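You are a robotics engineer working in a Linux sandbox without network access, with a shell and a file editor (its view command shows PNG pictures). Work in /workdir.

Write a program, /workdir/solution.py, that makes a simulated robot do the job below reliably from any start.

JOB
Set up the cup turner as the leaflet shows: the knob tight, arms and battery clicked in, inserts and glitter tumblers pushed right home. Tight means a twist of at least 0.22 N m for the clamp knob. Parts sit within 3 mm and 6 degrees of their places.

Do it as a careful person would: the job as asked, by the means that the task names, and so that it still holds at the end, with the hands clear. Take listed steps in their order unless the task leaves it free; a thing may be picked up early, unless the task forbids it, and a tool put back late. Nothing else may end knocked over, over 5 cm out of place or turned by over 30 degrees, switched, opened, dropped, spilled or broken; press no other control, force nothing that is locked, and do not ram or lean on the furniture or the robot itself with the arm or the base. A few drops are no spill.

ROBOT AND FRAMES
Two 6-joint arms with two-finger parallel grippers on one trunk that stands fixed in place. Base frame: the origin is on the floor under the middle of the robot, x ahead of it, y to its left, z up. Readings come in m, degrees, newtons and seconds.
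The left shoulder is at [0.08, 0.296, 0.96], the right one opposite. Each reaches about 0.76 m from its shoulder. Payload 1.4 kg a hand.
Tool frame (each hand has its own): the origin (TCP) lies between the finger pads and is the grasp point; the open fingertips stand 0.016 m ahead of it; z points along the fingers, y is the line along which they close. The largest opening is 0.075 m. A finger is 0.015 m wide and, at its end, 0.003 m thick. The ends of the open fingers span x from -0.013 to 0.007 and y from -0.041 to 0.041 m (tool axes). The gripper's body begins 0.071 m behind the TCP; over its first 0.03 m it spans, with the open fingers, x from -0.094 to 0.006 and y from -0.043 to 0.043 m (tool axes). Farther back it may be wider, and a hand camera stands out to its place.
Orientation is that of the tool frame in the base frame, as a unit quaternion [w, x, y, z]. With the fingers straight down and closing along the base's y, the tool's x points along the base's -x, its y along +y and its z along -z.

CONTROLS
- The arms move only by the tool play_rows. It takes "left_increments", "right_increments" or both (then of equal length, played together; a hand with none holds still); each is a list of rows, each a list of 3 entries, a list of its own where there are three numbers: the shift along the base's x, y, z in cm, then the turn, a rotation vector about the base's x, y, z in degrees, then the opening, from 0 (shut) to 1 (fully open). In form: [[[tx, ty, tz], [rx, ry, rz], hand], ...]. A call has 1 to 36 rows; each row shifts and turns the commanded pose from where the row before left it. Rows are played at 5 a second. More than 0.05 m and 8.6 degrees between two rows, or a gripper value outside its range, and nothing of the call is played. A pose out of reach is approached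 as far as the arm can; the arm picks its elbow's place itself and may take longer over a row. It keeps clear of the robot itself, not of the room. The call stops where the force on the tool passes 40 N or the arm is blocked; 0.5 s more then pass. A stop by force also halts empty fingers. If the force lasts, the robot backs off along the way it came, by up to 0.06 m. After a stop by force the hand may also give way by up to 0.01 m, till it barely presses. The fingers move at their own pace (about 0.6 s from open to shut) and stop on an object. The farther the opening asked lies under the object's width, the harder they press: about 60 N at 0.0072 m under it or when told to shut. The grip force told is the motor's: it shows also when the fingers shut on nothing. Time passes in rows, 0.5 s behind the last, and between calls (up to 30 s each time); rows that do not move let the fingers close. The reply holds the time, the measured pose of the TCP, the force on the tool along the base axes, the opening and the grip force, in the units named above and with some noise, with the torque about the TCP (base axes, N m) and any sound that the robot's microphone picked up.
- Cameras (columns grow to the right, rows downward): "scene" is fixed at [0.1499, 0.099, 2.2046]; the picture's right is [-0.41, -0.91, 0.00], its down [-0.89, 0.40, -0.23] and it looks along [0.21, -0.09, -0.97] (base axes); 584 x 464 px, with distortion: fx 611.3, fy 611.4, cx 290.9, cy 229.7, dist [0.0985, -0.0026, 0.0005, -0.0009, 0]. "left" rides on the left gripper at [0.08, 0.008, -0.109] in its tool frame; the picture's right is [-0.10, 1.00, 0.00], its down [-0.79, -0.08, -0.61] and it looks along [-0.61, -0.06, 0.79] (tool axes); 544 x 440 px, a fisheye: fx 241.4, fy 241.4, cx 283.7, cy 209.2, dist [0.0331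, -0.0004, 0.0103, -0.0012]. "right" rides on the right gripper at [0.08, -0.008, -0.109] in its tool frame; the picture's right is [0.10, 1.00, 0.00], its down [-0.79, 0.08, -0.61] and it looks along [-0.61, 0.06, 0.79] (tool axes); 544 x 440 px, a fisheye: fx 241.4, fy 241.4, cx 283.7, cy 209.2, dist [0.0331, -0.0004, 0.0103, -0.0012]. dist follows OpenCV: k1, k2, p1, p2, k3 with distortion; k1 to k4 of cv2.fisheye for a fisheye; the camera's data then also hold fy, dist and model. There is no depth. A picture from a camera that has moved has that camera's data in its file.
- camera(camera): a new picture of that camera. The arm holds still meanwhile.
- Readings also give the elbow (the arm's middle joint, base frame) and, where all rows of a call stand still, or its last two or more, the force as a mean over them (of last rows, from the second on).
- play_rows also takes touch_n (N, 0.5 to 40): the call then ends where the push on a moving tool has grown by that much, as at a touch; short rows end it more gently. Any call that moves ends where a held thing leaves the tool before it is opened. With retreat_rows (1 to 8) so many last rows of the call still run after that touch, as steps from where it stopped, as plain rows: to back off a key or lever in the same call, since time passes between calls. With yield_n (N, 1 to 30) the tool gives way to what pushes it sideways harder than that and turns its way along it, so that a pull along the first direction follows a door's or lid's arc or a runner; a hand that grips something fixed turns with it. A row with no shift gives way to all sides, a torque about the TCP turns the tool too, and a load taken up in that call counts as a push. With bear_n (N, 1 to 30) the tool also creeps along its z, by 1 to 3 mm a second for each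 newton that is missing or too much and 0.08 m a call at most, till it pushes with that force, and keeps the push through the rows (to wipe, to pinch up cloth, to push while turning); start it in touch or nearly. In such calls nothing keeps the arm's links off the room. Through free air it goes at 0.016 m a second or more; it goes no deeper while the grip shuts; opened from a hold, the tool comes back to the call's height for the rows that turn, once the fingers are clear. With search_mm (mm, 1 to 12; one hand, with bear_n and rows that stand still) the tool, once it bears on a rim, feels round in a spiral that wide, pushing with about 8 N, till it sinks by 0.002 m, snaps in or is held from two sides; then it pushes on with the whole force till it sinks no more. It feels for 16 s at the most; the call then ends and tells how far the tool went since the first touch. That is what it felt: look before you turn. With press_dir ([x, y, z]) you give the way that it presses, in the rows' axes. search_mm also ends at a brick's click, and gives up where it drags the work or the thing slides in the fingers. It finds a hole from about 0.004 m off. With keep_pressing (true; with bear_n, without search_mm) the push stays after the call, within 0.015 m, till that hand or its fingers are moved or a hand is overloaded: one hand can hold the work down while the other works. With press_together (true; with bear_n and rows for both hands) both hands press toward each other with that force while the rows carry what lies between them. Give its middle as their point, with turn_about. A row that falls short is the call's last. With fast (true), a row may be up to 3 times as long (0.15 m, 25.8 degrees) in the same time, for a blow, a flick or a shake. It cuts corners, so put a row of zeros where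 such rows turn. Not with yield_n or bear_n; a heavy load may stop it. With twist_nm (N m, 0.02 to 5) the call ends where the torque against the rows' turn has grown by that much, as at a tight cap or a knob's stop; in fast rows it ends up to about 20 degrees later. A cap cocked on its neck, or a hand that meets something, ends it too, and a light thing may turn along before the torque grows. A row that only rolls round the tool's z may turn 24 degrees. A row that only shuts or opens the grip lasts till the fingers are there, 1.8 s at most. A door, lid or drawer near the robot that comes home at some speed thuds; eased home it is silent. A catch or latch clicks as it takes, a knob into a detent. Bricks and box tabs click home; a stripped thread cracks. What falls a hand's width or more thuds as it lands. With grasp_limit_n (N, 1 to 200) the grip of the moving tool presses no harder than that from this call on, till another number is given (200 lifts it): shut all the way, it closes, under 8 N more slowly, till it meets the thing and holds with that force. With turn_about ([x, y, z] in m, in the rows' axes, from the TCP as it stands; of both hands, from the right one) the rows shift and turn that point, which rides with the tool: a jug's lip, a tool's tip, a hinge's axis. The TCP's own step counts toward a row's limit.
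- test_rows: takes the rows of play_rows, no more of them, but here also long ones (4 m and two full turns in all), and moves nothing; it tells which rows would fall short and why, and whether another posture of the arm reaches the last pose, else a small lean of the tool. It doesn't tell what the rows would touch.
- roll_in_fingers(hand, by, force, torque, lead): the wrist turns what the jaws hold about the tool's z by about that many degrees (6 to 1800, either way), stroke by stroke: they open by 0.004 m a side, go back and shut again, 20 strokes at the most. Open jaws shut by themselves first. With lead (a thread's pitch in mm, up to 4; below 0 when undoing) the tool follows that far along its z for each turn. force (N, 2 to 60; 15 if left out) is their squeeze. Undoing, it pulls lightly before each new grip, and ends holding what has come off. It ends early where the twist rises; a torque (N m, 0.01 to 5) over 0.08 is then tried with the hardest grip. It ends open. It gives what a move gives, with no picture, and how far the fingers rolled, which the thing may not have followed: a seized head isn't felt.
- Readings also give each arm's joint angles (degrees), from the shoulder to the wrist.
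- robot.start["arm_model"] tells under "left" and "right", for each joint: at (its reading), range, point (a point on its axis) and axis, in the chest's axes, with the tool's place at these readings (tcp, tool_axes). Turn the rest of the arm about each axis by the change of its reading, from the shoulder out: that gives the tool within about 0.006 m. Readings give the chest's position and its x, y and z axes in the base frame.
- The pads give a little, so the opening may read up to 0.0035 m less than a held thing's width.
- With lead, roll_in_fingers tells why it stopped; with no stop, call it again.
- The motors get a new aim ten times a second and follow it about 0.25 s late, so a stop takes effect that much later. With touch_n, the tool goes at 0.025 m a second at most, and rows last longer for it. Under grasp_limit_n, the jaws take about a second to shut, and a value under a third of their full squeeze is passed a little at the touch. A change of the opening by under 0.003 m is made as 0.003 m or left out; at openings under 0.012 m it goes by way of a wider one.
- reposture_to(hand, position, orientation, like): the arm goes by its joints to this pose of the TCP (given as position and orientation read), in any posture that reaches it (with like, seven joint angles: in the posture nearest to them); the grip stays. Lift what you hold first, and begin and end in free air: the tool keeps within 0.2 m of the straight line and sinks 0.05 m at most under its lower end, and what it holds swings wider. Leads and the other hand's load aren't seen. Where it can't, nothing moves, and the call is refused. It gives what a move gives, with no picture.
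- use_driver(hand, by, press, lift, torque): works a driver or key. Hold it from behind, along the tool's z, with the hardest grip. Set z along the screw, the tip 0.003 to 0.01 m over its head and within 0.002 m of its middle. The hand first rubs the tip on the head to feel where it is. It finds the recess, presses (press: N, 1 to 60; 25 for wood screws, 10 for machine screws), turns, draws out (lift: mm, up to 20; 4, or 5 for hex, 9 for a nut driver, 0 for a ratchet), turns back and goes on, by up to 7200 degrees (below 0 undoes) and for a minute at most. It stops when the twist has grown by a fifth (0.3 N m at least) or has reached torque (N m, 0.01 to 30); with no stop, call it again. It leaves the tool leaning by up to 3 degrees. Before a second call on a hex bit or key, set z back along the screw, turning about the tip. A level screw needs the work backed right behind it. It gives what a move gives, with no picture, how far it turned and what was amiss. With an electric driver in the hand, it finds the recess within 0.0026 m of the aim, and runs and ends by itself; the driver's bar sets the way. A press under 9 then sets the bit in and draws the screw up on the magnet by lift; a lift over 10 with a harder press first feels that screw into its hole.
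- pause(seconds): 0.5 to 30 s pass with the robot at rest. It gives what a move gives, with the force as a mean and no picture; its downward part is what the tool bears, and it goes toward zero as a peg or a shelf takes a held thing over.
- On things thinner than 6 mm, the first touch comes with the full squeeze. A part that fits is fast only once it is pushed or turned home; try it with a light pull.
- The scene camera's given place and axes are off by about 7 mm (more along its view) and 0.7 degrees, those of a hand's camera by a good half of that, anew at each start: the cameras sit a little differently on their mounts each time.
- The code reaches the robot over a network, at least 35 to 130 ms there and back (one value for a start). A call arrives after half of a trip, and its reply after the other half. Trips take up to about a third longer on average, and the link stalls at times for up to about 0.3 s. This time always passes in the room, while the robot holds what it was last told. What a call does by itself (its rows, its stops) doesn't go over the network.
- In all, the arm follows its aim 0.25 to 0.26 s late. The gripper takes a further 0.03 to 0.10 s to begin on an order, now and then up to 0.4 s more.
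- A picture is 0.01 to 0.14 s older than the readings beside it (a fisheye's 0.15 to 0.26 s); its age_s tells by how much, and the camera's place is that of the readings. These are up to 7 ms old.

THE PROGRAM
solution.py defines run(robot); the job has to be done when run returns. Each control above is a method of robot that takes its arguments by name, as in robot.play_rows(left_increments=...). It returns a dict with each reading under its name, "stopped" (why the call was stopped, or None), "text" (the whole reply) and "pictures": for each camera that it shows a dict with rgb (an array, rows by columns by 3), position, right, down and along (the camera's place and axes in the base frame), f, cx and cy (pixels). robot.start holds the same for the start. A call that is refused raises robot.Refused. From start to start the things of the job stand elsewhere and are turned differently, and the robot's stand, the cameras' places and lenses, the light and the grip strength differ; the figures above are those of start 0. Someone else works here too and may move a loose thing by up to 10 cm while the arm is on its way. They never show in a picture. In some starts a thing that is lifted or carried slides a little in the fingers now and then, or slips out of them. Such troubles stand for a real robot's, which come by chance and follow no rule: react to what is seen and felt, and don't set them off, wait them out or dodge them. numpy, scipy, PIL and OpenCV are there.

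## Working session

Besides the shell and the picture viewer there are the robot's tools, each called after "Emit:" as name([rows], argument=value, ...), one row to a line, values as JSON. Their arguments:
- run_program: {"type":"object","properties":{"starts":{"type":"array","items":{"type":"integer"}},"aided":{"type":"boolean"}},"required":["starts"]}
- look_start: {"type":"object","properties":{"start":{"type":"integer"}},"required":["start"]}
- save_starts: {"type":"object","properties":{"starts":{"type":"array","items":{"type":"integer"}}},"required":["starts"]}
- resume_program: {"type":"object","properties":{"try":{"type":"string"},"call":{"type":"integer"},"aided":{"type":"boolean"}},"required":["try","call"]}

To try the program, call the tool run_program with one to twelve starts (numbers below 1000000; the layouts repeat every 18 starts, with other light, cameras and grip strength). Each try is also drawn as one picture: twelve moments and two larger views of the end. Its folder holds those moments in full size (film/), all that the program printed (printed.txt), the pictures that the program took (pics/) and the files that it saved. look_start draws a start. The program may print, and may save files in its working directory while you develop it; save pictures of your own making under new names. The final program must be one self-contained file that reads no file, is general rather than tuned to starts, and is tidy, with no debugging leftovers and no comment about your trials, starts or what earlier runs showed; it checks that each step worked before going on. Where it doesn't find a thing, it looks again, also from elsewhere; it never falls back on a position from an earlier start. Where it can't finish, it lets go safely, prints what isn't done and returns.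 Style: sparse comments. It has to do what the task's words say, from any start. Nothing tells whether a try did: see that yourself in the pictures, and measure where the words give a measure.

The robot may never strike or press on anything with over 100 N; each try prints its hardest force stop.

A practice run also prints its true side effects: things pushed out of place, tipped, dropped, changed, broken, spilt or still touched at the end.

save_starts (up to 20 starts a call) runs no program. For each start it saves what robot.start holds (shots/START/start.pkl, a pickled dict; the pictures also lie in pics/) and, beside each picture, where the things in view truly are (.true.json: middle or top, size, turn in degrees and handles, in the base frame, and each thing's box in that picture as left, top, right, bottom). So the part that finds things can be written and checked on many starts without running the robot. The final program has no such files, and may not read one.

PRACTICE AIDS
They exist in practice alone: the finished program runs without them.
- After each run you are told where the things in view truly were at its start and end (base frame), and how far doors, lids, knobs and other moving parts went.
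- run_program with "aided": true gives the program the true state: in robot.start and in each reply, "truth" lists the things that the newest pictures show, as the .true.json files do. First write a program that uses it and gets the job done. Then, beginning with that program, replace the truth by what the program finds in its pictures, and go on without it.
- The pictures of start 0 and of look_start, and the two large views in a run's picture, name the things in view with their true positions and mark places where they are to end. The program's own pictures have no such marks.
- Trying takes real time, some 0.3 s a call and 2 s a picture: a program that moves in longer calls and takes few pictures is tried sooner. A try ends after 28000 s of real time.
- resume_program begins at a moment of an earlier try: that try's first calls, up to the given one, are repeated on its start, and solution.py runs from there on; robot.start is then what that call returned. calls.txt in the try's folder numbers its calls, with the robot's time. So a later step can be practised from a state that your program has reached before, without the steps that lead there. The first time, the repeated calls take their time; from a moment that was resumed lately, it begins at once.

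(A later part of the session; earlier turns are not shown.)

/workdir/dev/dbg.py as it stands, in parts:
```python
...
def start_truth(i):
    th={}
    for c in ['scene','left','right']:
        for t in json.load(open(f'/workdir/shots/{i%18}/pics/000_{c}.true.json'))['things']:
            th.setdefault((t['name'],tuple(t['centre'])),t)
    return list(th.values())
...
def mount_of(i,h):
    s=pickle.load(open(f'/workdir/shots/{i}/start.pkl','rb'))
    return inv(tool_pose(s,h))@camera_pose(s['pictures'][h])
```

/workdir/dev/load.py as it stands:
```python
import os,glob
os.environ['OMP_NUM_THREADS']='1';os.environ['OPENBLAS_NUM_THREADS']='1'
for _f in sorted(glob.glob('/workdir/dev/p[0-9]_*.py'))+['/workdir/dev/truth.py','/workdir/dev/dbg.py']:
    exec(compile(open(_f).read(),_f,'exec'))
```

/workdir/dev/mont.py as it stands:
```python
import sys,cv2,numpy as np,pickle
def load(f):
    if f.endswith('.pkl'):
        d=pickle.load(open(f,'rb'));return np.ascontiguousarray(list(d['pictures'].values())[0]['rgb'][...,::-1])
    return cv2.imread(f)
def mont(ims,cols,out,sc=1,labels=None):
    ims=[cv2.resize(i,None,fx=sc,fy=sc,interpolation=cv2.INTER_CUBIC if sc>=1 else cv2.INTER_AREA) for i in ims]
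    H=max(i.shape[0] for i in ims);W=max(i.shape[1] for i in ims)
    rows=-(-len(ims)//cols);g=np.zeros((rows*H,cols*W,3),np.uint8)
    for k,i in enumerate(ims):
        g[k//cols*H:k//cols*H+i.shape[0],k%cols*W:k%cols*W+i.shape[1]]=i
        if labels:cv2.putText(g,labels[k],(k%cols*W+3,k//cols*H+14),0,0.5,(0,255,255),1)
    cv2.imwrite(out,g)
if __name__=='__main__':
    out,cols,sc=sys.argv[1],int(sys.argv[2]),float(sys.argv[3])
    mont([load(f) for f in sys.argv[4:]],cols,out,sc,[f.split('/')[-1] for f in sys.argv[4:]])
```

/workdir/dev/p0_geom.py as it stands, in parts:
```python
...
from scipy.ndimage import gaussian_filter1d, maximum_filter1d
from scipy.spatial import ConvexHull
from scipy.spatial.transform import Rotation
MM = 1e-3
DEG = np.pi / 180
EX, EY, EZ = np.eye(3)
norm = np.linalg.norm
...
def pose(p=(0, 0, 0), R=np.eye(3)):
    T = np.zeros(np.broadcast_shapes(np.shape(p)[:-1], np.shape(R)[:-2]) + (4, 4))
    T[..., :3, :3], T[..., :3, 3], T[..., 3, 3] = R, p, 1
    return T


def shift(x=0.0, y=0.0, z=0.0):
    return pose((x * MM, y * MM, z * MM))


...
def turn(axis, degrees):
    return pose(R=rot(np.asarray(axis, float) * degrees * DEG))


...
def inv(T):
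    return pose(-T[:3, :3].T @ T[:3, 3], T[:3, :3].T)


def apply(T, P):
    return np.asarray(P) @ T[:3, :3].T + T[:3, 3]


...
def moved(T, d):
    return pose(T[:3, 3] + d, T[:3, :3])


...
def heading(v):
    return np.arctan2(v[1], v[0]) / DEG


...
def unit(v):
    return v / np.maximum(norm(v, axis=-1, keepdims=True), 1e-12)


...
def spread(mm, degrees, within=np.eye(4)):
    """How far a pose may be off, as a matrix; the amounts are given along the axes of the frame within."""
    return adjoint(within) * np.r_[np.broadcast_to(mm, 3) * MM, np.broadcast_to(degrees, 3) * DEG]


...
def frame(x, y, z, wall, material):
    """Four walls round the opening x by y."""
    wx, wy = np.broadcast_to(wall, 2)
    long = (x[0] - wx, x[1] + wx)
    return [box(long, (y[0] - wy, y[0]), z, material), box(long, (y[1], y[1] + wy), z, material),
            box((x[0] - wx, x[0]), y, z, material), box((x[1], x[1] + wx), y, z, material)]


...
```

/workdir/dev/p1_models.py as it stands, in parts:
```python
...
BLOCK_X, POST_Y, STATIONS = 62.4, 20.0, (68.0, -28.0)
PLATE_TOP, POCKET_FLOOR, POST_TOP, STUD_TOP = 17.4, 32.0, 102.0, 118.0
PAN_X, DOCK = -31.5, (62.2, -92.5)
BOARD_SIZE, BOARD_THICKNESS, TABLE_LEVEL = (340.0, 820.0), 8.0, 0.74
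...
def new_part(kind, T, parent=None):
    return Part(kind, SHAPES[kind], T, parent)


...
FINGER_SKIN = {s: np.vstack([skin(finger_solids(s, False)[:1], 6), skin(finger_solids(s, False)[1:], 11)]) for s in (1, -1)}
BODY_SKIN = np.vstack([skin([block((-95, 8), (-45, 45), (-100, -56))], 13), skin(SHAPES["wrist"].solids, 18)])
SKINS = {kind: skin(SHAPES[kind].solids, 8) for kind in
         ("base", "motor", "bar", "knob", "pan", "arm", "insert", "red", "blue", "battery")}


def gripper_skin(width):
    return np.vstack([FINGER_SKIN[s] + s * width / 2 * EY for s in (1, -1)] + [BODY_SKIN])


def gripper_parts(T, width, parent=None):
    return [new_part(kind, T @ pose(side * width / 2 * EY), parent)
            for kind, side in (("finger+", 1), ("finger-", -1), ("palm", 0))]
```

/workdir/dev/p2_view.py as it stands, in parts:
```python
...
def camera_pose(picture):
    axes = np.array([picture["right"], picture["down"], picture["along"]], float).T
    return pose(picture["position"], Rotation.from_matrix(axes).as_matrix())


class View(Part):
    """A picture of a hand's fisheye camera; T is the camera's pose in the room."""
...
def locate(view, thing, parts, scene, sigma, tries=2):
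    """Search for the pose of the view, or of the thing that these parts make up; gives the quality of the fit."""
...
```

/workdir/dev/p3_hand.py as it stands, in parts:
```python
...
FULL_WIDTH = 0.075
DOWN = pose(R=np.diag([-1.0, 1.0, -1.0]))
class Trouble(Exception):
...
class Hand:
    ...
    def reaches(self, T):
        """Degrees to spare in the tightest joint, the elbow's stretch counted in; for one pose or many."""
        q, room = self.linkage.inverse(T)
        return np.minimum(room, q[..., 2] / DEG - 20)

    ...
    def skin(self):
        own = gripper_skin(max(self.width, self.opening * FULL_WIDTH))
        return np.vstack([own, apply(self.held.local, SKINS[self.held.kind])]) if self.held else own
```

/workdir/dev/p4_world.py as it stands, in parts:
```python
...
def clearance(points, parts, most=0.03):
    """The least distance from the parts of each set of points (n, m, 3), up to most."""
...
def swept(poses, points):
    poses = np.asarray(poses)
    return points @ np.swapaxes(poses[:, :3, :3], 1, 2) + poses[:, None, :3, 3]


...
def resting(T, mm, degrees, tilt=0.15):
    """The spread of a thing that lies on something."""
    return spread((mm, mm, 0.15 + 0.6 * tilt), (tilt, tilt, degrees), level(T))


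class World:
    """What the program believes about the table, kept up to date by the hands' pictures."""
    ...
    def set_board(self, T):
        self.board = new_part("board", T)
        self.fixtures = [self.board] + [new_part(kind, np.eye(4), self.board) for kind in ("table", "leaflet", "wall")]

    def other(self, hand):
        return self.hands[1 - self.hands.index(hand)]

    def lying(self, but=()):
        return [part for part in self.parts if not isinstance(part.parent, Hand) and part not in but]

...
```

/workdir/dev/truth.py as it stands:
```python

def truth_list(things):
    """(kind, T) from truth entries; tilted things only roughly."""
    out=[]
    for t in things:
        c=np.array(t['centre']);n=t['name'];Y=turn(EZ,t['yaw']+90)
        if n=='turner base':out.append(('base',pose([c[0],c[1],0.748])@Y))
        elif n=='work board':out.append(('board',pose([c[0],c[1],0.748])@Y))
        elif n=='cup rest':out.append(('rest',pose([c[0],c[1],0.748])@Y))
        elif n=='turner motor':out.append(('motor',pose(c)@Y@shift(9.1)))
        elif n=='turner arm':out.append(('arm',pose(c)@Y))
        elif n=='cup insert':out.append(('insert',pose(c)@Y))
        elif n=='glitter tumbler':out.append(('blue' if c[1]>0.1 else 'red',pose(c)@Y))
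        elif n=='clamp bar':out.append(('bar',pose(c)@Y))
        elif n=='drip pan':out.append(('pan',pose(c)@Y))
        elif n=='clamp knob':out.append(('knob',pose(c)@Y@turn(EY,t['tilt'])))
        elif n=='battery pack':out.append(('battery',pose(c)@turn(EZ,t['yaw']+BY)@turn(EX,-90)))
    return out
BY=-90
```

```bash
cd /workdir; tail -n +9 runs/008_start11/log.txt
```

```text
['base', 'motor', 'pan', 'insert', 'red', 'motor', 'pan', 'insert', 'blue', 'bar', 'arm', 'arm', 'knob', 'battery', 'rest', 'rest'] True
  #12 t11 play r 3  [ 262.  -369.1 1002.6] F [1.7 0.8 0.5] M [-0.08, 0.03, -0.08] w44.8 g0  
  #13 t12 play l 5  [300.9 199.4 972.9] F [-2.3  1.2 -1.1] M [0.01, 0.01, 0.01] w44.8 g0  
 look #14 left q0.66 corr [0.6 3.4 -2.1|-1.4 1.1 -4.3] board:254/0.64 base:868/0.70 motor:124/0.77 pan:176/0.38 insert:110/0.67 red:79/0.58 motor:95/0.77 pan:79/0.53 insert:66/0.72 blue:104/0.74 bar:172/0.61 arm:131/0.82 arm:102/0.56 knob:63/0.75 battery:27/0.43 rest:140/0.60 rest:119/0.74 cpu0.8
  #15 t16 play l 7  [362.2 214.2 921.2] F [-4.   2.3 -1.8] M [-0.01, 0.03, -0.05] w44.8 g0  
 look #16 left q0.65 corr [-1.2 -4.4 0.3|0.4 -0.0 0.5] board:160/0.63 base:1167/0.67 motor:161/0.73 pan:142/0.33 insert:108/0.62 red:11/0.78 motor:111/0.74 pan:52/0.39 blue:115/0.67 arm:143/0.68 battery:28/0.39 rest:164/0.68 rest:17/0.72 cpu0.4
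  #17 t19 play l 10  [362.3  95.  950.9] F [-3.4  3.4 -2. ] M [0.01, -0.07, 0.07] w44.8 g0  
 look #18 left q0.69 corr [0.8 2.4 -0.2|-0.5 0.3 -0.5] board:186/0.65 base:1097/0.70 motor:186/0.79 red:67/0.57 motor:80/0.74 insert:62/0.74 bar:35/0.96 arm:102/0.53 knob:61/0.73 battery:38/0.34 rest:21/0.72 rest:141/0.76 cpu0.4
  #19 t22 play l 8  [380.   90.6 889.4] F [-6.4  4.  -1.7] M [-0.03, -0.02, -0.01] w38.0 g0  
 look #20 left q0.64 corr [-1.5 -0.1 -1.1|-0.2 -0.3 0.3] board:189/0.67 base:1147/0.68 motor:167/0.81 pan:49/0.34 insert:57/0.52 red:95/0.66 motor:115/0.74 pan:112/0.61 insert:77/0.60 blue:102/0.69 bar:102/0.34 arm:128/0.54 arm:122/0.54 knob:71/0.68 battery:44/0.30 rest:164/0.70 rest:158/0.71 cpu0.9
   sought base moved [0.1 0.0 -0.2|0.0 0.0 0.0]
  #21 t24 play l 5  [378.   90.7 834.2] F [0.2 0.4 1.3] M [0.02, 0.04, 0.0] w38.0 g0  
  #22 t25 play l 1  [378.3  90.9 832.7] F [-2.4  1.4  0.7] M [0.0, -0.01, 0.01] w38.0 g0  
 look #23 left q0.64 corr [-0.7 0.2 0.5|-0.2 0.1 -0.1] board:67/0.64 base:979/0.67 motor:158/0.79 insert:11/0.69 red:112/0.58 motor:88/0.82 pan:115/0.59 insert:54/0.68 blue:84/0.51 bar:61/0.34 arm:140/0.51 arm:130/0.53 knob:80/0.64 rest:165/0.70 rest:173/0.69 cpu0.5
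   sought base moved [0.2 -0.1 0.1|0.0 -0.0 -0.0]
  #24 t28 play l 4  [378.8  91.1 832.2] F [-3.5  1.1 -0.2] M [-0.12, -0.26, 0.01] w13.7 g60  
  #25 t30 play l 8  [377.6  91.5 838.4] F [  2.   -2.1 -10.6] M [-0.11, 0.28, 0.0] w13.7 g60  
  #26 t32 paus r 0 {'seconds': 1} [ 262.  -369.1 1002.4] F [-0.3  0.3  0.7] M [-0.02, -0.02, -0.01] w44.8 g0  
 look #27 left q0.59 corr [-0.2 0.0 2.2|0.0 0.0 -0.0] board:86/0.63 base:1004/0.55 motor:159/0.78 insert:25/0.35 red:111/0.61 motor:95/0.82 pan:115/0.60 insert:55/0.66 blue:81/0.52 bar:71/0.33 arm:136/0.48 arm:136/0.52 knob:79/0.65 rest:171/0.67 rest:180/0.69 cpu0.4
  #28 t37 play l 20  [423.8 167.7 833. ] F [ 3.9 -2.3 -6. ] M [0.18, -0.21, 0.25] w13.7 g60  
  #29 t38 play l 5  [394.2 146.4 833.3] F [ 4.7 -1.1 -6.6] M [0.05, -0.22, 0.16] w13.7 g60  
  #30 t40 play l 7 {'touch_n': 5} [394.6 146.6 832.3] F [ 3.4 -0.8  0.7] M [0.16, 0.27, 0.16] w13.7 g60 stopped in row 3 (left hand): the force on the tool changed by as much as was asked; the commanded pose now lies on the row's line, as far along as the tool got {'stopped in row 3 (left hand)': "the force on the tool changed by as much as was asked; the commanded pose now lies on the row's line, as far along as the tool got"}
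     TEXT ["stopped in row 3 (left hand): the force on the tool changed by as much as was asked; the commanded pose now lies on the row's line, as far along as the tool got"]
  #31 t41 play l 3  [394.2 146.7 832.5] F [-1.3  1.2 -0.2] M [0.01, -0.05, 0.04] w39.9 g0  
  #32 t44 play l 10  [394.2 146.7 911.6] F [ 0.5  0.1 -1.8] M [0.01, -0.04, -0.01] w39.9 g0  
```

View /workdir/runs/008_start11/v020.jpg

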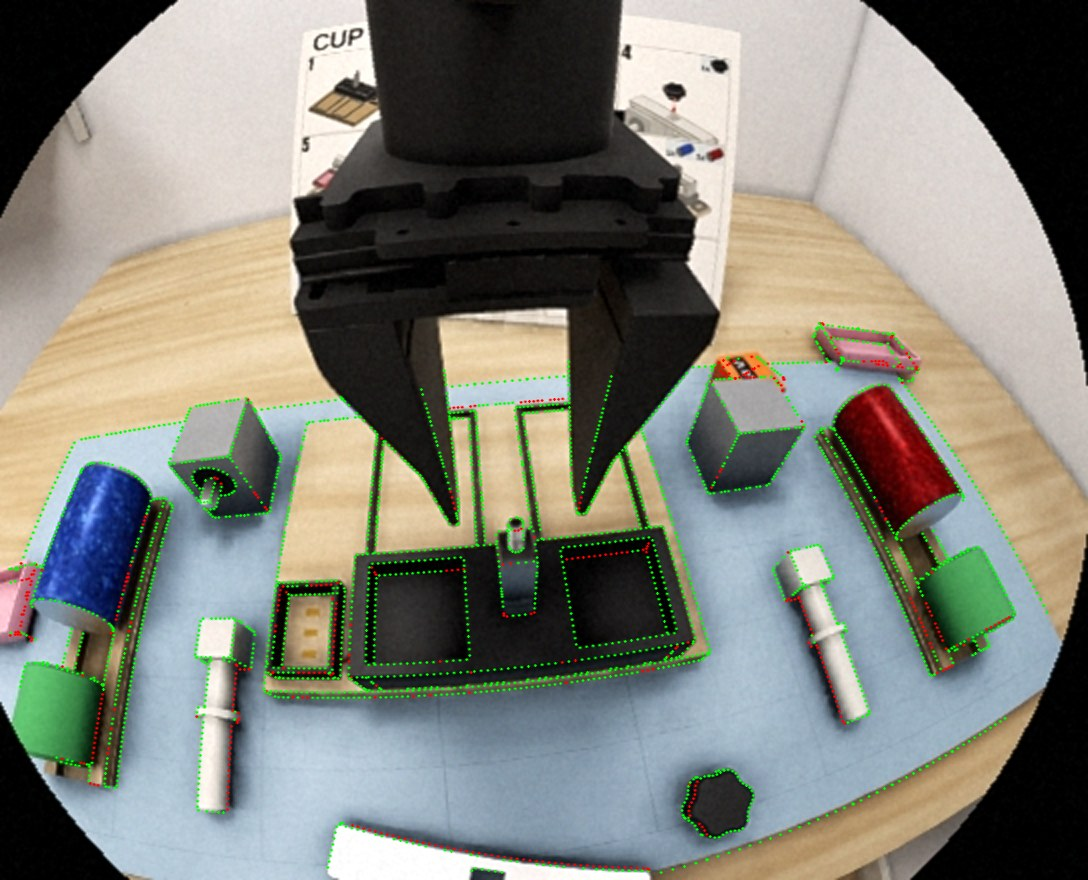

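```bash
cd /workdir
cat > dev/p5_grasp.py <<'E'

# ---------------------------------------------------------------- grasps

PAD_AHEAD = 10.0
HOVER = 0.05


def turns(axis, step, span=360):
    return [turn(axis, a) for a in range(0, span, step)]


def round_pinches(places, width, step=15):
    return [((x, 0, 0), T[:3, 1], width, cost) for x, cost in places for T in turns(EX, step, 180)]


# Point between the pads, closing axis, width (mm) and how little it is liked.
PINCHES = {
    "base": [((BLOCK_X, POST_Y, 80), axis, 14, 0) for axis in (EX, EY)],
    "motor": [((0, 0, 12), EY, 46, 0), ((0, 0, 22), EY, 46, 0.5), ((0, 0, 24), EX, 49.6, 1.0)],
    "bar": [((0, y, z), EX, 27.4, abs(y) / 40 + (z - 4) / 3) for y in (-50, -25, 0, 25, 50) for z in (4, 6)],
    "knob": [((0, 0, 4), T[:3, 1], 29.4, 0) for T in turns(EZ, 60, 180)]
    + [((0, 0, 5), T[:3, 0], 33.5, 1.5) for T in turns(EZ, 60, 180)],
    "pan": [((x, 0, 2), EY, 58, abs(x) / 50) for x in (-25, 0, 25)]
    + [((x, 0, 6), EX, 2, 2.5) for x in (-51, 51)],
    "arm": [((39, 0, 0), axis, 24, 0) for axis in (EY, EZ)] + round_pinches([(15, 1.5)], 15.8),
    "insert": round_pinches([(-6, 0)], 50),
    "red": round_pinches([(-15, 0)], 56.2),
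    "blue": round_pinches([(-15, 0)], 56.2),
    "battery": [((0, 0, 9), EY, 30, 0), ((0, -4, 7), EX, 44, 0.3), ((0, -4, 0), EZ, 42, 0.6)],
}
SYMMETRIES = {"motor": [np.eye(4)], "bar": turns(EZ, 180), "knob": turns(EZ, 15), "pan": turns(EZ, 180),
              "arm": turns(EX, 90), "insert": turns(EX, 15), "red": turns(EX, 15), "blue": turns(EX, 15),
              "battery": [np.eye(4)]}
STANCES = {"motor": [shift(z=31)], "bar": [shift(z=5)], "knob": [shift(z=10.5)], "pan": [shift(z=8.5)],
           "arm": [shift(z=12)], "battery": [shift(z=21), shift(z=15) @ turn(EX, -90)],
           "insert": [shift(z=26) @ turn(EY, a) for a in (-90, 90)],
           "red": [shift(z=50) @ turn(EY, -90)], "blue": [shift(z=50) @ turn(EY, -90)]}


class Grasps:
    """All the ways to take one kind of part: the tool's poses in the part's frame."""

    def __init__(self, kind):
        found = []
        for point, axis, width, cost in PINCHES[kind]:
            first = unit(np.cross(axis, EX if abs(axis[0]) < 0.01 else EZ))
            for y in (axis, -axis):
                start = pose(np.array(point) * MM, np.c_[np.cross(y, first), y, first])
                found += [(start @ T @ shift(z=-PAD_AHEAD), width * MM, cost) for T in turns(EY, 10)]
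        T, width, cost = map(np.array, zip(*found))
        free = clearance(swept(T, BODY_SKIN), [new_part(kind, np.eye(4))]) > 6 * MM
        self.T, self.width, self.cost = T[free], width[free], cost[free]

    def costs(self, hand, T):
        """How awkward each grasp is for this hand with the part at T; inf where it can't be had."""
        tools = T @ self.T
        tilt = np.arccos(np.clip(-tools[:, 2, 2], -1, 1)) / DEG
        cost = np.full(len(tools), np.inf)
        k = np.nonzero(tilt < 66)[0]
        above = tools[k] + pose(HOVER * EZ) - np.eye(4)
        room = np.minimum(hand.reaches(tools[k]), hand.reaches(above) + 3)
        awkward = ((tilt[k] - 20) / 40) ** 2 + 8 / np.maximum(room, 1) + 2 * tools[k, 2, 1] ** 2 + self.cost[k] / 2
        cost[k] = np.where(room > 4, awkward, np.inf)
        return cost


class Place:
    """A pose for a part, and the straight way that it is moved to get there."""

    def __init__(self, T, way=-EZ, run=0.0, final=False):
        self.T, self.way, self.run, self.final = T, way, run, final


class Move:
    """One lift of a part: the hand, its grasp, where it goes, and the room beside the fingers at both ends."""

    def __init__(self, hand, grasp, width, place, gaps):
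        self.hand, self.grasp, self.width, self.place, self.gaps = hand, grasp, width, place, gaps


class Planner:
    LIFT_COST = 5.0

    def __init__(self, world):
        self.world = world
        self.grasps = {kind: Grasps(kind) for kind in PINCHES}

    def finger_room(self, part, place, grasp, width, gaps=(8, 5, 3)):
        """How far (m) the fingers can open to each side there, or 0 if the hand doesn't fit."""
        obstacles = self.world.fixtures + self.world.lying([part])
        tool = place.T @ grasp
        poses = [moved(tool, EZ * h) for h in (0, 0.015, 0.03, HOVER)]
        poses += [moved(tool, -place.way * s) for s in np.arange(place.run, 0, -0.015)]
        if clearance(swept(poses, BODY_SKIN), obstacles).min() < 7 * MM:
            return 0
        for side in np.array(gaps) * MM:
            fingers = swept(poses, finger_skin(min(width + 2 * side, FULL_WIDTH)))
            if clearance(fingers, obstacles[:2]).min() > 1.2 * MM and clearance(fingers, obstacles[2:]).min() > 2.5 * MM:
                return side
        return 0

    def spots(self, part, count=8, keep_out=()):
        """Free places on the board, far from other things and from each other."""
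        grid = np.array([(x, y, 6) for x in range(-135, 136, 30) for y in range(-360, 361, 30)]) * MM
        grid = apply(self.world.board.T, grid)
        others = np.vstack([apply(p.T, SKINS[p.kind]) for p in self.world.lying([part]) + list(keep_out)])
        room = cKDTree(others[:, :2]).query(grid[:, :2])[0]
        merit = np.minimum(room, 0.09) - 0.1 * np.abs(grid[:, 0] - 0.36) - 0.03 * np.abs(grid[:, 1])
        found = []
        for k in np.argsort(-merit):
            if room[k] > 0.03 and len(found) < count and all(norm(grid[k] - p) > 0.07 for p in found):
                found.append(grid[k])
        return [p - 6 * MM * EZ for p in found]

    def stops(self, part, keep_out=()):
        """Places where the part could be put down."""
        poses = [pose(p) @ yaw @ stance for p in self.spots(part, keep_out=keep_out)
                 for yaw in turns(EZ, 15) for stance in STANCES[part.kind]]
        points = swept(poses, SKINS[part.kind][::3])
        free = clearance(points, self.world.lying([part]) + list(keep_out)) > 0.014
        on_board = (np.abs(apply(inv(self.world.board.T), points)[..., :2]) < np.array(BOARD_SIZE) * MM / 2).all((1, 2))
        return [Place(T) for T, ok in zip(poses, free & on_board) if ok]

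    def chain(self, part, places, hands, lifts, last_hands):
        """The cheapest series of at most that many lifts from where the part lies to a final place."""
        grasps = self.grasps[part.kind]
        places = [Place(part.T)] + places
        cost = np.array([np.r_[tuple(grasps.costs(hand, place.T) + (hand not in last_hands and place.final) * 1e3
                                     for hand in hands)] for place in places])
        final = np.array([place.final for place in places])
        rooms, n = {}, len(grasps.T)
        for _ in range(2500):
            to_go, choices = np.where(final, 0.0, np.inf), []
            for _ in range(lifts):
                arrive = cost + to_go[:, None]
                total = cost + arrive.min(0) + self.LIFT_COST
                choices.append((total.argmin(1), arrive.argmin(0)))
                to_go = np.where(final, 0.0, total.min(1))
            if to_go[0] > 500:
                break
            here, moves = 0, []
            for best, target in reversed(choices):
                g, there = best[here], target[best[here]]
                grasp, width = grasps.T[g % n], grasps.width[g % n]
                for end in (here, there):
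                    if (end, g % n) not in rooms:
                        rooms[end, g % n] = self.finger_room(part, places[end], grasp, width)
                        cost[end, g % n::n] += 0.008 / rooms[end, g % n] - 1 if rooms[end, g % n] else np.inf
                gaps = rooms[here, g % n], rooms[there, g % n]
                if not min(gaps):
                    break
                moves.append(Move(hands[g // n], grasp, width, places[there], gaps))
                if final[there]:
                    return to_go[0], moves
                here = there
        return np.inf, []

    def next_move(self, part, goals, last_hands=None):
        hands = self.world.hands
        cost, moves = self.chain(part, goals, hands, 1, last_hands or hands)
        if cost > 2 * self.LIFT_COST + 2:
            cost, moves = self.chain(part, goals + self.stops(part), hands, 4, last_hands or hands)
        if not moves:
            raise Trouble("no way to take the " + part.kind)
        self.last = cost, moves
        return moves[0]
E
python3 - <<'E'
s=open('/workdir/dev/p1_models.py').read()
s=s.replace('''def gripper_skin(width):
    return np.vstack([FINGER_SKIN[s] + s * width / 2 * EY for s in (1, -1)] + [BODY_SKIN])
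''','''def finger_skin(width):
    return np.vstack([FINGER_SKIN[s] + s * width / 2 * EY for s in (1, -1)])
''')
s=s.replace('''("base", "motor", "bar", "knob", "pan", "arm", "insert", "red", "blue", "battery")''','''("base", "motor", "bar", "knob", "pan", "arm", "insert", "red", "blue", "battery", "rest")''')
open('/workdir/dev/p1_models.py','w').write(s)
s=open('/workdir/dev/p3_hand.py').read()
s=s.replace("own = gripper_skin(max(self.width, self.opening * FULL_WIDTH))","own = np.vstack([finger_skin(max(self.width, self.opening * FULL_WIDTH)), BODY_SKIN])")
open('/workdir/dev/p3_hand.py','w').write(s)
s=open('/workdir/dev/p0_geom.py').read()
s=s.replace("import ConvexHull","import ConvexHull, cKDTree")
open('/workdir/dev/p0_geom.py','w').write(s)
E
cat > tmp/by.py <<'E'
exec(open('/workdir/dev/load.py').read())
ims=[]
for run,f,h in [('003_start0','b4','right'),('003_start0','b3','right')]:
    d=pickle.load(open(f'runs/{run}/{f}.pkl','rb'));pic=d['pictures'][h]
    tl=truth_list(start_truth(0));parts=[new_part(k,T) for k,T in tl]
    B=[p for p in parts if p.kind=='board'][0];tab=new_part('table',B.T)
    v=View(pic,camera_pose(pic));v.own=gripper_parts(inv(mount_of(0,h)),0.075,v)
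    bat=[p for p in parts if p.kind=='battery'][0]
    print(locate(v,v,[p for p in parts if p is not bat],parts+[tab],spread(6,3)))
    T0=bat.T
    for a in (0,90,180,270):
        bat.T=pose(T0[:3,3])@turn(EZ,a)@pose(R=T0[:3,:3]);print(a,locate(v,bat,[bat],parts+[tab],resting(bat.T,1,2)))
E
python3 tmp/by.py
```

```text
0.6101878994119135
0 0.6265308121810181
90 0.3753171656698068
180 0.4396665279014525
270 0.40613271875939594
0.6345285237545936
0 0.6850189539641804
90 0.4412998974793813
180 0.4583130632497014
270 0.42053280111695973
```

```bash
cd /workdir; cat > dev/p6_seats.py <<'E'

# ---------------------------------------------------------------- where the parts belong

SHAFT_Z = POCKET_FLOOR + 40
ARM_X = BLOCK_X - 24.8 - 1 - 52.5
INSERT_X = ARM_X - 2.6 - 26
TUMBLER_X = INSERT_X - 26 - 1.5 + 50


class Seat:
    """A part's place in the base's frame, the way it goes in, and over what length (mm) it is engaged."""

    def __init__(self, kind, at, way, engaged):
        self.kind, self.local, self.way, self.engaged = kind, shift(*at), way, engaged * MM
        self.part = None

    def places(self, base):
        way = base.T[:3, :3] @ self.way
        return [Place(base.T @ self.local @ same, way, self.engaged + 0.012, True) for same in SYMMETRIES[self.kind]]


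def seats():
    """The leaflet's steps 2 to 9, in order."""
    return ([Seat("motor", (BLOCK_X, y, POCKET_FLOOR + 31), -EZ, 14) for y in STATIONS]
            + [Seat("bar", (BLOCK_X, POST_Y, POCKET_FLOOR + 67), -EZ, 24), Seat("knob", (BLOCK_X, POST_Y, 114.5), -EZ, 14)]
            + [Seat("pan", (PAN_X, y, PLATE_TOP + 8.5), -EZ, 2) for y in STATIONS]
            + [Seat("arm", (ARM_X, y, SHAFT_Z), EX, 17) for y in STATIONS]
            + [Seat("insert", (INSERT_X, y, SHAFT_Z), EX, 50) for y in STATIONS]
            + [Seat(kind, (TUMBLER_X, y, SHAFT_Z), EX, 98) for kind, y in zip(("red", "blue"), STATIONS)]
            + [Seat("battery", (*DOCK, PLATE_TOP + 21), -EZ, 12)])
E
cat >> dev/dbg.py <<'E'
class FakeRobot:
    def __init__(s,i): s.start=pickle.load(open(f'/workdir/shots/{i}/start.pkl','rb'))
def fake_world(i):
    w=World(FakeRobot(i));tl=truth_list(start_truth(i));B=[T for k,T in tl if k=='board']
    if B:B=B[0]
    else:
        a=[T for k,T in tl if k=='arm'];B=pose(np.mean([T[:3,3] for T in a],0)*(1,1,0)+(0,0,.748),a[0][:3,:3])@shift(73)
    w.set_board(B)
    w.parts=[new_part(k,T) for k,T in tl if k not in('board','rest')]+[new_part('rest',B@shift(-18,y)) for y in(278,-278)]
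    w.base=[p for p in w.parts if p.kind=='base'][0]
    for h in w.hands:
        sign=np.sign(h.linkage.points[0][1]);y=np.clip(B[1,3]+sign*0.46,-0.42,0.48);h.T=pose((0.26,y,1.0))@turn(EY,-10)@DOWN
    return w
def describe(T):
    z=T[:3,2];return 't%d/y%d'%(np.degrees(np.arccos(-z[2])),heading(-T[:3,0]))
E
cat > tmp/dry.py <<'E'
exec(open('/workdir/dev/load.py').read())
bx,by,byaw=map(float,sys.argv[1:4]);ids=list(map(int,sys.argv[4:])) or range(18)
pl=None
for i in ids:
    w=fake_world(i);t0=time.time()
    if pl is None:pl=Planner(w)
    pl.world=w
    w.base.T=w.board.T@shift(bx,by)@turn(EZ,byaw);out=[]
    for seat in seats():
        c=[p for p in w.parts if p.kind==seat.kind and p.parent is None]
        part=min(c,key=lambda p:-(inv(w.board.T)@p.T)[1,3]*np.sign(seat.local[1,3]))
        try:
            pl.next_move(part,seat.places(w.base));cost,mv=pl.last
            out.append('%s %s %s %.0f'%(seat.kind[:3],''.join(m.hand.side[0] for m in mv),describe(mv[-1].place.T@mv[-1].grasp),cost-5*len(mv)))
        except Trouble:out.append(seat.kind.upper()+' FAIL')
        part.parent=w.base;part.local=seat.local
    print(i,w.board.T[:2,3].round(2),'|'.join(out),'%.0fs'%(time.time()-t0),flush=True)
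E
python3 tmp/dry.py 15 0 0
```

```text
0 [0.51 0.1 ] mot l t30/y2 0|mot rl t30/y2 3|BAR FAIL|kno l t50/y-133 1|pan l t19/y1 0|pan r t30/y92 3|arm l t30/y2 0|arm l t30/y2 1|ins l t19/y1 0|ins r t24/y-3 1|red r t42/y-10 1|blu l t19/y1 0|BATTERY FAIL 6s
1 [0.37 0.05] mot l t19/y0 0|mot r t19/y0 0|bar l t19/y-90 1|kno l t20/y-30 0|pan l t19/y0 0|pan r t19/y0 0|arm l t30/y0 1|arm l t30/y0 0|ins l t10/y0 1|ins r t19/y0 1|red r t24/y-5 0|blu l t19/y0 0|bat rr t50/y90 2 3s
2 [0.42 0.  ] mot l t19/y1 0|mot r t19/y1 0|bar l t20/y-88 1|kno l t30/y-28 0|pan l t10/y2 2|pan r t19/y92 3|arm l t30/y2 0|arm r t30/y2 0|ins l t19/y1 0|ins r t19/y1 0|red r t19/y1 0|blu l t19/y1 0|bat rr t50/y92 2 3s
3 [0.51 0.02] mot l t30/y-1 1|mot r t40/y-1 1|BAR FAIL|kno ll t40/y-31 2|pan l t19/y-1 0|pan r t19/y0 0|arm l t30/y-1 0|arm r t30/y-1 1|ins l t19/y0 0|ins r t19/y0 0|red r t33/y-9 1|blu l t30/y-1 0|bat r t49/y-91 2 3s
4 [0.44 0.12] mot l t19/y0 0|mot r t40/y0 1|bar l t19/y90 1|kno l t19/y-15 0|pan l t19/y0 0|pan r t19/y0 1|arm l t30/y0 0|arm l t30/y0 0|ins l t19/y0 0|ins l t20/y0 0|red l t29/y0 1|blu l t19/y0 0|bat rr t50/y90 2 2s
5 [0.41 0.03] mot l t19/y0 0|mot r t30/y0 0|bar l t20/y-90 1|kno r t50/y45 1|pan l t19/y0 0|pan r t19/y0 0|arm l t30/y0 0|arm r t30/y0 0|ins l t19/y0 0|ins r t19/y0 0|red r t24/y-5 0|blu l t19/y0 0|bat r t50/y90 2 1s
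6 [0.47 0.14] mot l t19/y-1 0|mot l t30/y-92 2|bar l t20/y88 2|KNOB FAIL|pan l t19/y-2 0|pan l t19/y-1 0|arm l t30/y-2 0|arm l t30/y-2 0|ins l t19/y-1 0|ins l t30/y-2 0|red l t29/y-1 1|blu l t19/y-1 0|bat rr t50/y88 2 4s
7 [0.46 0.1 ] mot l t19/y1 0|mot r t40/y1 1|bar l t19/y91 1|kno l t20/y-13 0|pan l t19/y1 0|pan rl t19/y1 1|arm l t30/y2 0|arm l t30/y2 0|ins l t19/y1 0|ins r t24/y-3 0|red r t33/y-6 1|blu l t19/y1 0|bat rr t50/y92 2 2s
8 [0.41 0.06] mot l t19/y0 0|mot r t30/y-1 1|bar l t20/y-91 1|kno r t40/y44 1|pan l t19/y0 0|pan r t19/y0 1|arm l t30/y-1 0|arm l t30/y-1 0|ins l t19/y0 0|ins r t19/y0 0|red r t24/y-6 0|blu l t19/y0 0|bat rr t50/y89 2 1s
9 [0.4  0.04] mot l t19/y0 0|mot r t30/y-1 0|bar l t20/y-91 1|kno l t20/y-31 0|pan l t19/y0 0|pan r t19/y-1 0|arm l t30/y-1 1|arm l t30/y-1 0|ins l t19/y0 0|ins r t19/y0 0|red r t24/y-6 0|blu l t19/y0 0|bat rr t50/y89 2 1s
10 [ 0.52 -0.02] mot l t40/y0 1|mot r t40/y0 1|BAR FAIL|kno l t40/y-30 1|pan l t19/y0 0|pan rr t19/y0 4|arm l t30/y0 0|arm r t30/y0 0|ins l t19/y0 0|ins r t19/y0 0|red r t30/y0 0|blu l t30/y0 1|bat r t49/y-90 3 1s
11 [0.41 0.09] mot l t19/y0 0|mot r t30/y0 1|bar l t19/y-90 1|kno l t20/y-30 0|pan l t19/y0 0|pan r t19/y0 1|arm l t30/y0 1|arm l t30/y0 0|ins l t19/y0 0|ins r t19/y0 0|red r t24/y-5 1|blu l t19/y0 0|bat rr t50/y90 2 1s
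12 [0.47 0.06] mot l t30/y-3 0|mot r t40/y-3 1|bar l t19/y87 1|kno l t30/y-18 0|pan l t19/y-3 0|pan r t19/y-3 1|arm l t30/y-3 0|arm l t30/y-3 0|ins l t19/y-3 0|ins r t19/y-3 0|red r t33/y-11 1|blu l t19/y-3 0|bat rr t50/y87 2 2s
13 [0.37 0.02] mot l t19/y0 0|mot r t19/y0 0|bar r t19/y89 1|kno l t19/y-31 0|pan l t19/y0 0|pan r t19/y0 0|arm l t30/y-1 1|arm l t30/y-1 0|ins l t19/y0 1|ins r t19/y0 1|red r t19/y0 0|blu l t19/y0 0|bat rr t50/y89 2 1s
14 [0.47 0.07] mot l t30/y1 0|mot r t40/y1 1|bar l t19/y91 1|kno l t30/y-29 0|pan l t19/y0 0|pan r t40/y91 3|arm l t30/y1 0|arm l t30/y1 0|ins l t19/y0 0|ins r t19/y0 0|red r t33/y-7 1|blu l t19/y0 0|bat rr t50/y91 2 1s
15 [0.42 0.04] mot l t19/y0 0|mot r t30/y1 1|bar l t20/y-89 1|kno l t20/y-29 0|pan l t19/y0 0|pan r t19/y0 0|arm l t30/y1 0|arm r t30/y1 0|ins l t19/y0 0|ins r t19/y0 0|red r t24/y-4 0|blu l t19/y0 0|bat r t40/y91 2 1s
16 [0.5  0.07] mot l t30/y0 0|mot r t40/y0 2|bar l t30/y90 4|kno l t30/y-14 0|pan l t19/y0 0|pan r t19/y0 1|arm l t30/y0 0|arm l t30/y0 1|ins l t19/y0 0|ins r t24/y-5 0|red r t33/y-8 1|blu l t19/y0 0|bat rr t50/y90 3 2s
17 [ 0.51 -0.03] mot l t40/y1 1|mot r t40/y1 1|BAR FAIL|kno r t40/y31 1|pan l t19/y0 0|pan r t19/y0 0|arm l t30/y1 0|arm r t30/y1 0|ins l t19/y0 0|ins r t19/y0 0|red r t30/y1 0|blu l t24/y6 1|bat rr t49/y-89 4 2s
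```

```bash
cd /workdir; python3 tmp/dry.py -15 0 0 0 3 6 10 16 17; python3 tmp/dry.py -10 20 0 0 3 6 10 16 17
```

```text
0 [0.51 0.1 ] mot l t30/y2 0|mot ll t30/y2 3|bar l t19/y91 1|kno l t50/y91 1|pan l t19/y1 0|pan r t30/y92 3|arm l t30/y2 0|arm l t30/y2 0|ins l t19/y1 0|ins r t24/y-3 0|red r t42/y-10 1|blu l t19/y1 0|bat rr t50/y92 4 4s
3 [0.51 0.02] mot l t30/y-1 0|mot r t40/y-1 1|BAR FAIL|kno l t50/y89 2|pan l t19/y-1 0|pan r t19/y0 0|arm l t30/y-1 0|arm r t30/y-1 0|ins l t19/y0 0|ins r t19/y0 0|red r t24/y-6 1|blu l t19/y0 0|bat r t49/y-91 2 2s
6 [0.47 0.14] mot l t19/y-1 0|mot l t30/y-92 2|bar l t20/y88 1|KNOB FAIL|pan l t19/y-2 0|pan l t19/y-1 0|arm l t30/y-2 0|arm l t30/y-2 0|ins l t19/y-1 0|ins l t20/y-1 0|red l t29/y-1 1|blu l t19/y-1 0|bat rr t50/y88 2 3s
10 [ 0.52 -0.02] mot l t30/y0 1|mot r t40/y0 1|BAR FAIL|kno r t40/y29 2|pan l t19/y0 0|PAN FAIL|arm l t30/y0 0|arm r t30/y0 0|ins l t19/y0 0|ins r t19/y0 0|red r t30/y0 0|blu l t30/y0 0|bat r t49/y-90 2 3s
16 [0.5  0.07] mot l t30/y0 0|mot r t40/y0 1|BAR FAIL|kno l t30/y-30 0|pan l t19/y0 0|pan r t19/y0 0|arm l t30/y0 0|arm r t30/y0 1|ins l t19/y0 0|ins r t19/y0 0|red r t33/y-8 1|blu l t19/y0 0|bat rr t50/y90 3 5s
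17 [ 0.51 -0.03] mot l t30/y1 1|mot r t40/y1 1|BAR FAIL|kno r t30/y31 1|pan l t19/y0 0|pan r t19/y0 0|arm l t30/y1 0|arm r t30/y1 0|ins l t19/y0 0|ins r t19/y0 0|red r t30/y1 0|blu l t30/y1 0|bat rr t50/y91 3 2s
0 [0.51 0.1 ] mot l t30/y2 0|mot rr t50/y2 3|bar l t19/y91 1|kno l t50/y91 1|pan l t19/y1 0|pan r t30/y92 3|arm l t30/y2 0|arm l t30/y2 0|ins l t19/y1 0|ins r t24/y-3 0|red r t42/y-10 1|blu l t19/y1 0|bat rlr t40/y-88 5 3s
3 [0.51 0.02] mot l t30/y-1 0|mot r t40/y-1 1|bar l t30/y89 3|kno l t50/y89 1|pan l t19/y-1 0|pan r t19/y0 0|arm l t30/y-1 0|arm r t30/y-1 0|ins l t19/y0 0|ins r t19/y0 0|red r t33/y-9 1|blu l t19/y0 0|bat r t49/y-91 2 1s
6 [0.47 0.14] mot l t19/y-1 0|mot l t30/y-92 2|bar l t20/y88 1|KNOB FAIL|pan l t19/y-2 0|pan l t19/y-1 0|arm l t30/y-2 0|arm l t30/y-2 0|ins l t19/y-1 0|ins l t20/y-1 0|red l t29/y-1 1|blu l t19/y-1 0|bat rr t50/y88 2 2s
10 [ 0.52 -0.02] mot l t30/y0 1|mot r t40/y0 1|bar l t30/y90 4|kno l t40/y-30 1|pan l t19/y0 0|PAN FAIL|arm l t30/y0 0|arm r t30/y0 0|ins l t19/y0 0|ins r t19/y0 0|red r t30/y0 0|blu l t30/y0 0|bat r t49/y-90 3 1s
16 [0.5  0.07] mot l t30/y0 0|mot r t40/y0 1|bar l t19/y90 1|kno l t30/y-14 0|pan l t19/y0 0|pan r t19/y0 0|arm l t30/y0 0|arm l t30/y0 1|ins l t19/y0 0|ins r t24/y-5 0|red r t33/y-8 1|blu l t19/y0 0|bat rr t50/y90 3 2s
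17 [ 0.51 -0.03] mot l t30/y1 0|mot r t40/y1 1|bar l t29/y91 3|kno l t30/y-28 1|pan l t19/y0 0|pan r t19/y0 0|arm l t30/y1 0|arm r t30/y1 0|ins l t19/y0 0|ins r t19/y0 0|red r t30/y1 0|blu l t30/y1 0|bat rr t50/y91 3 2s
```

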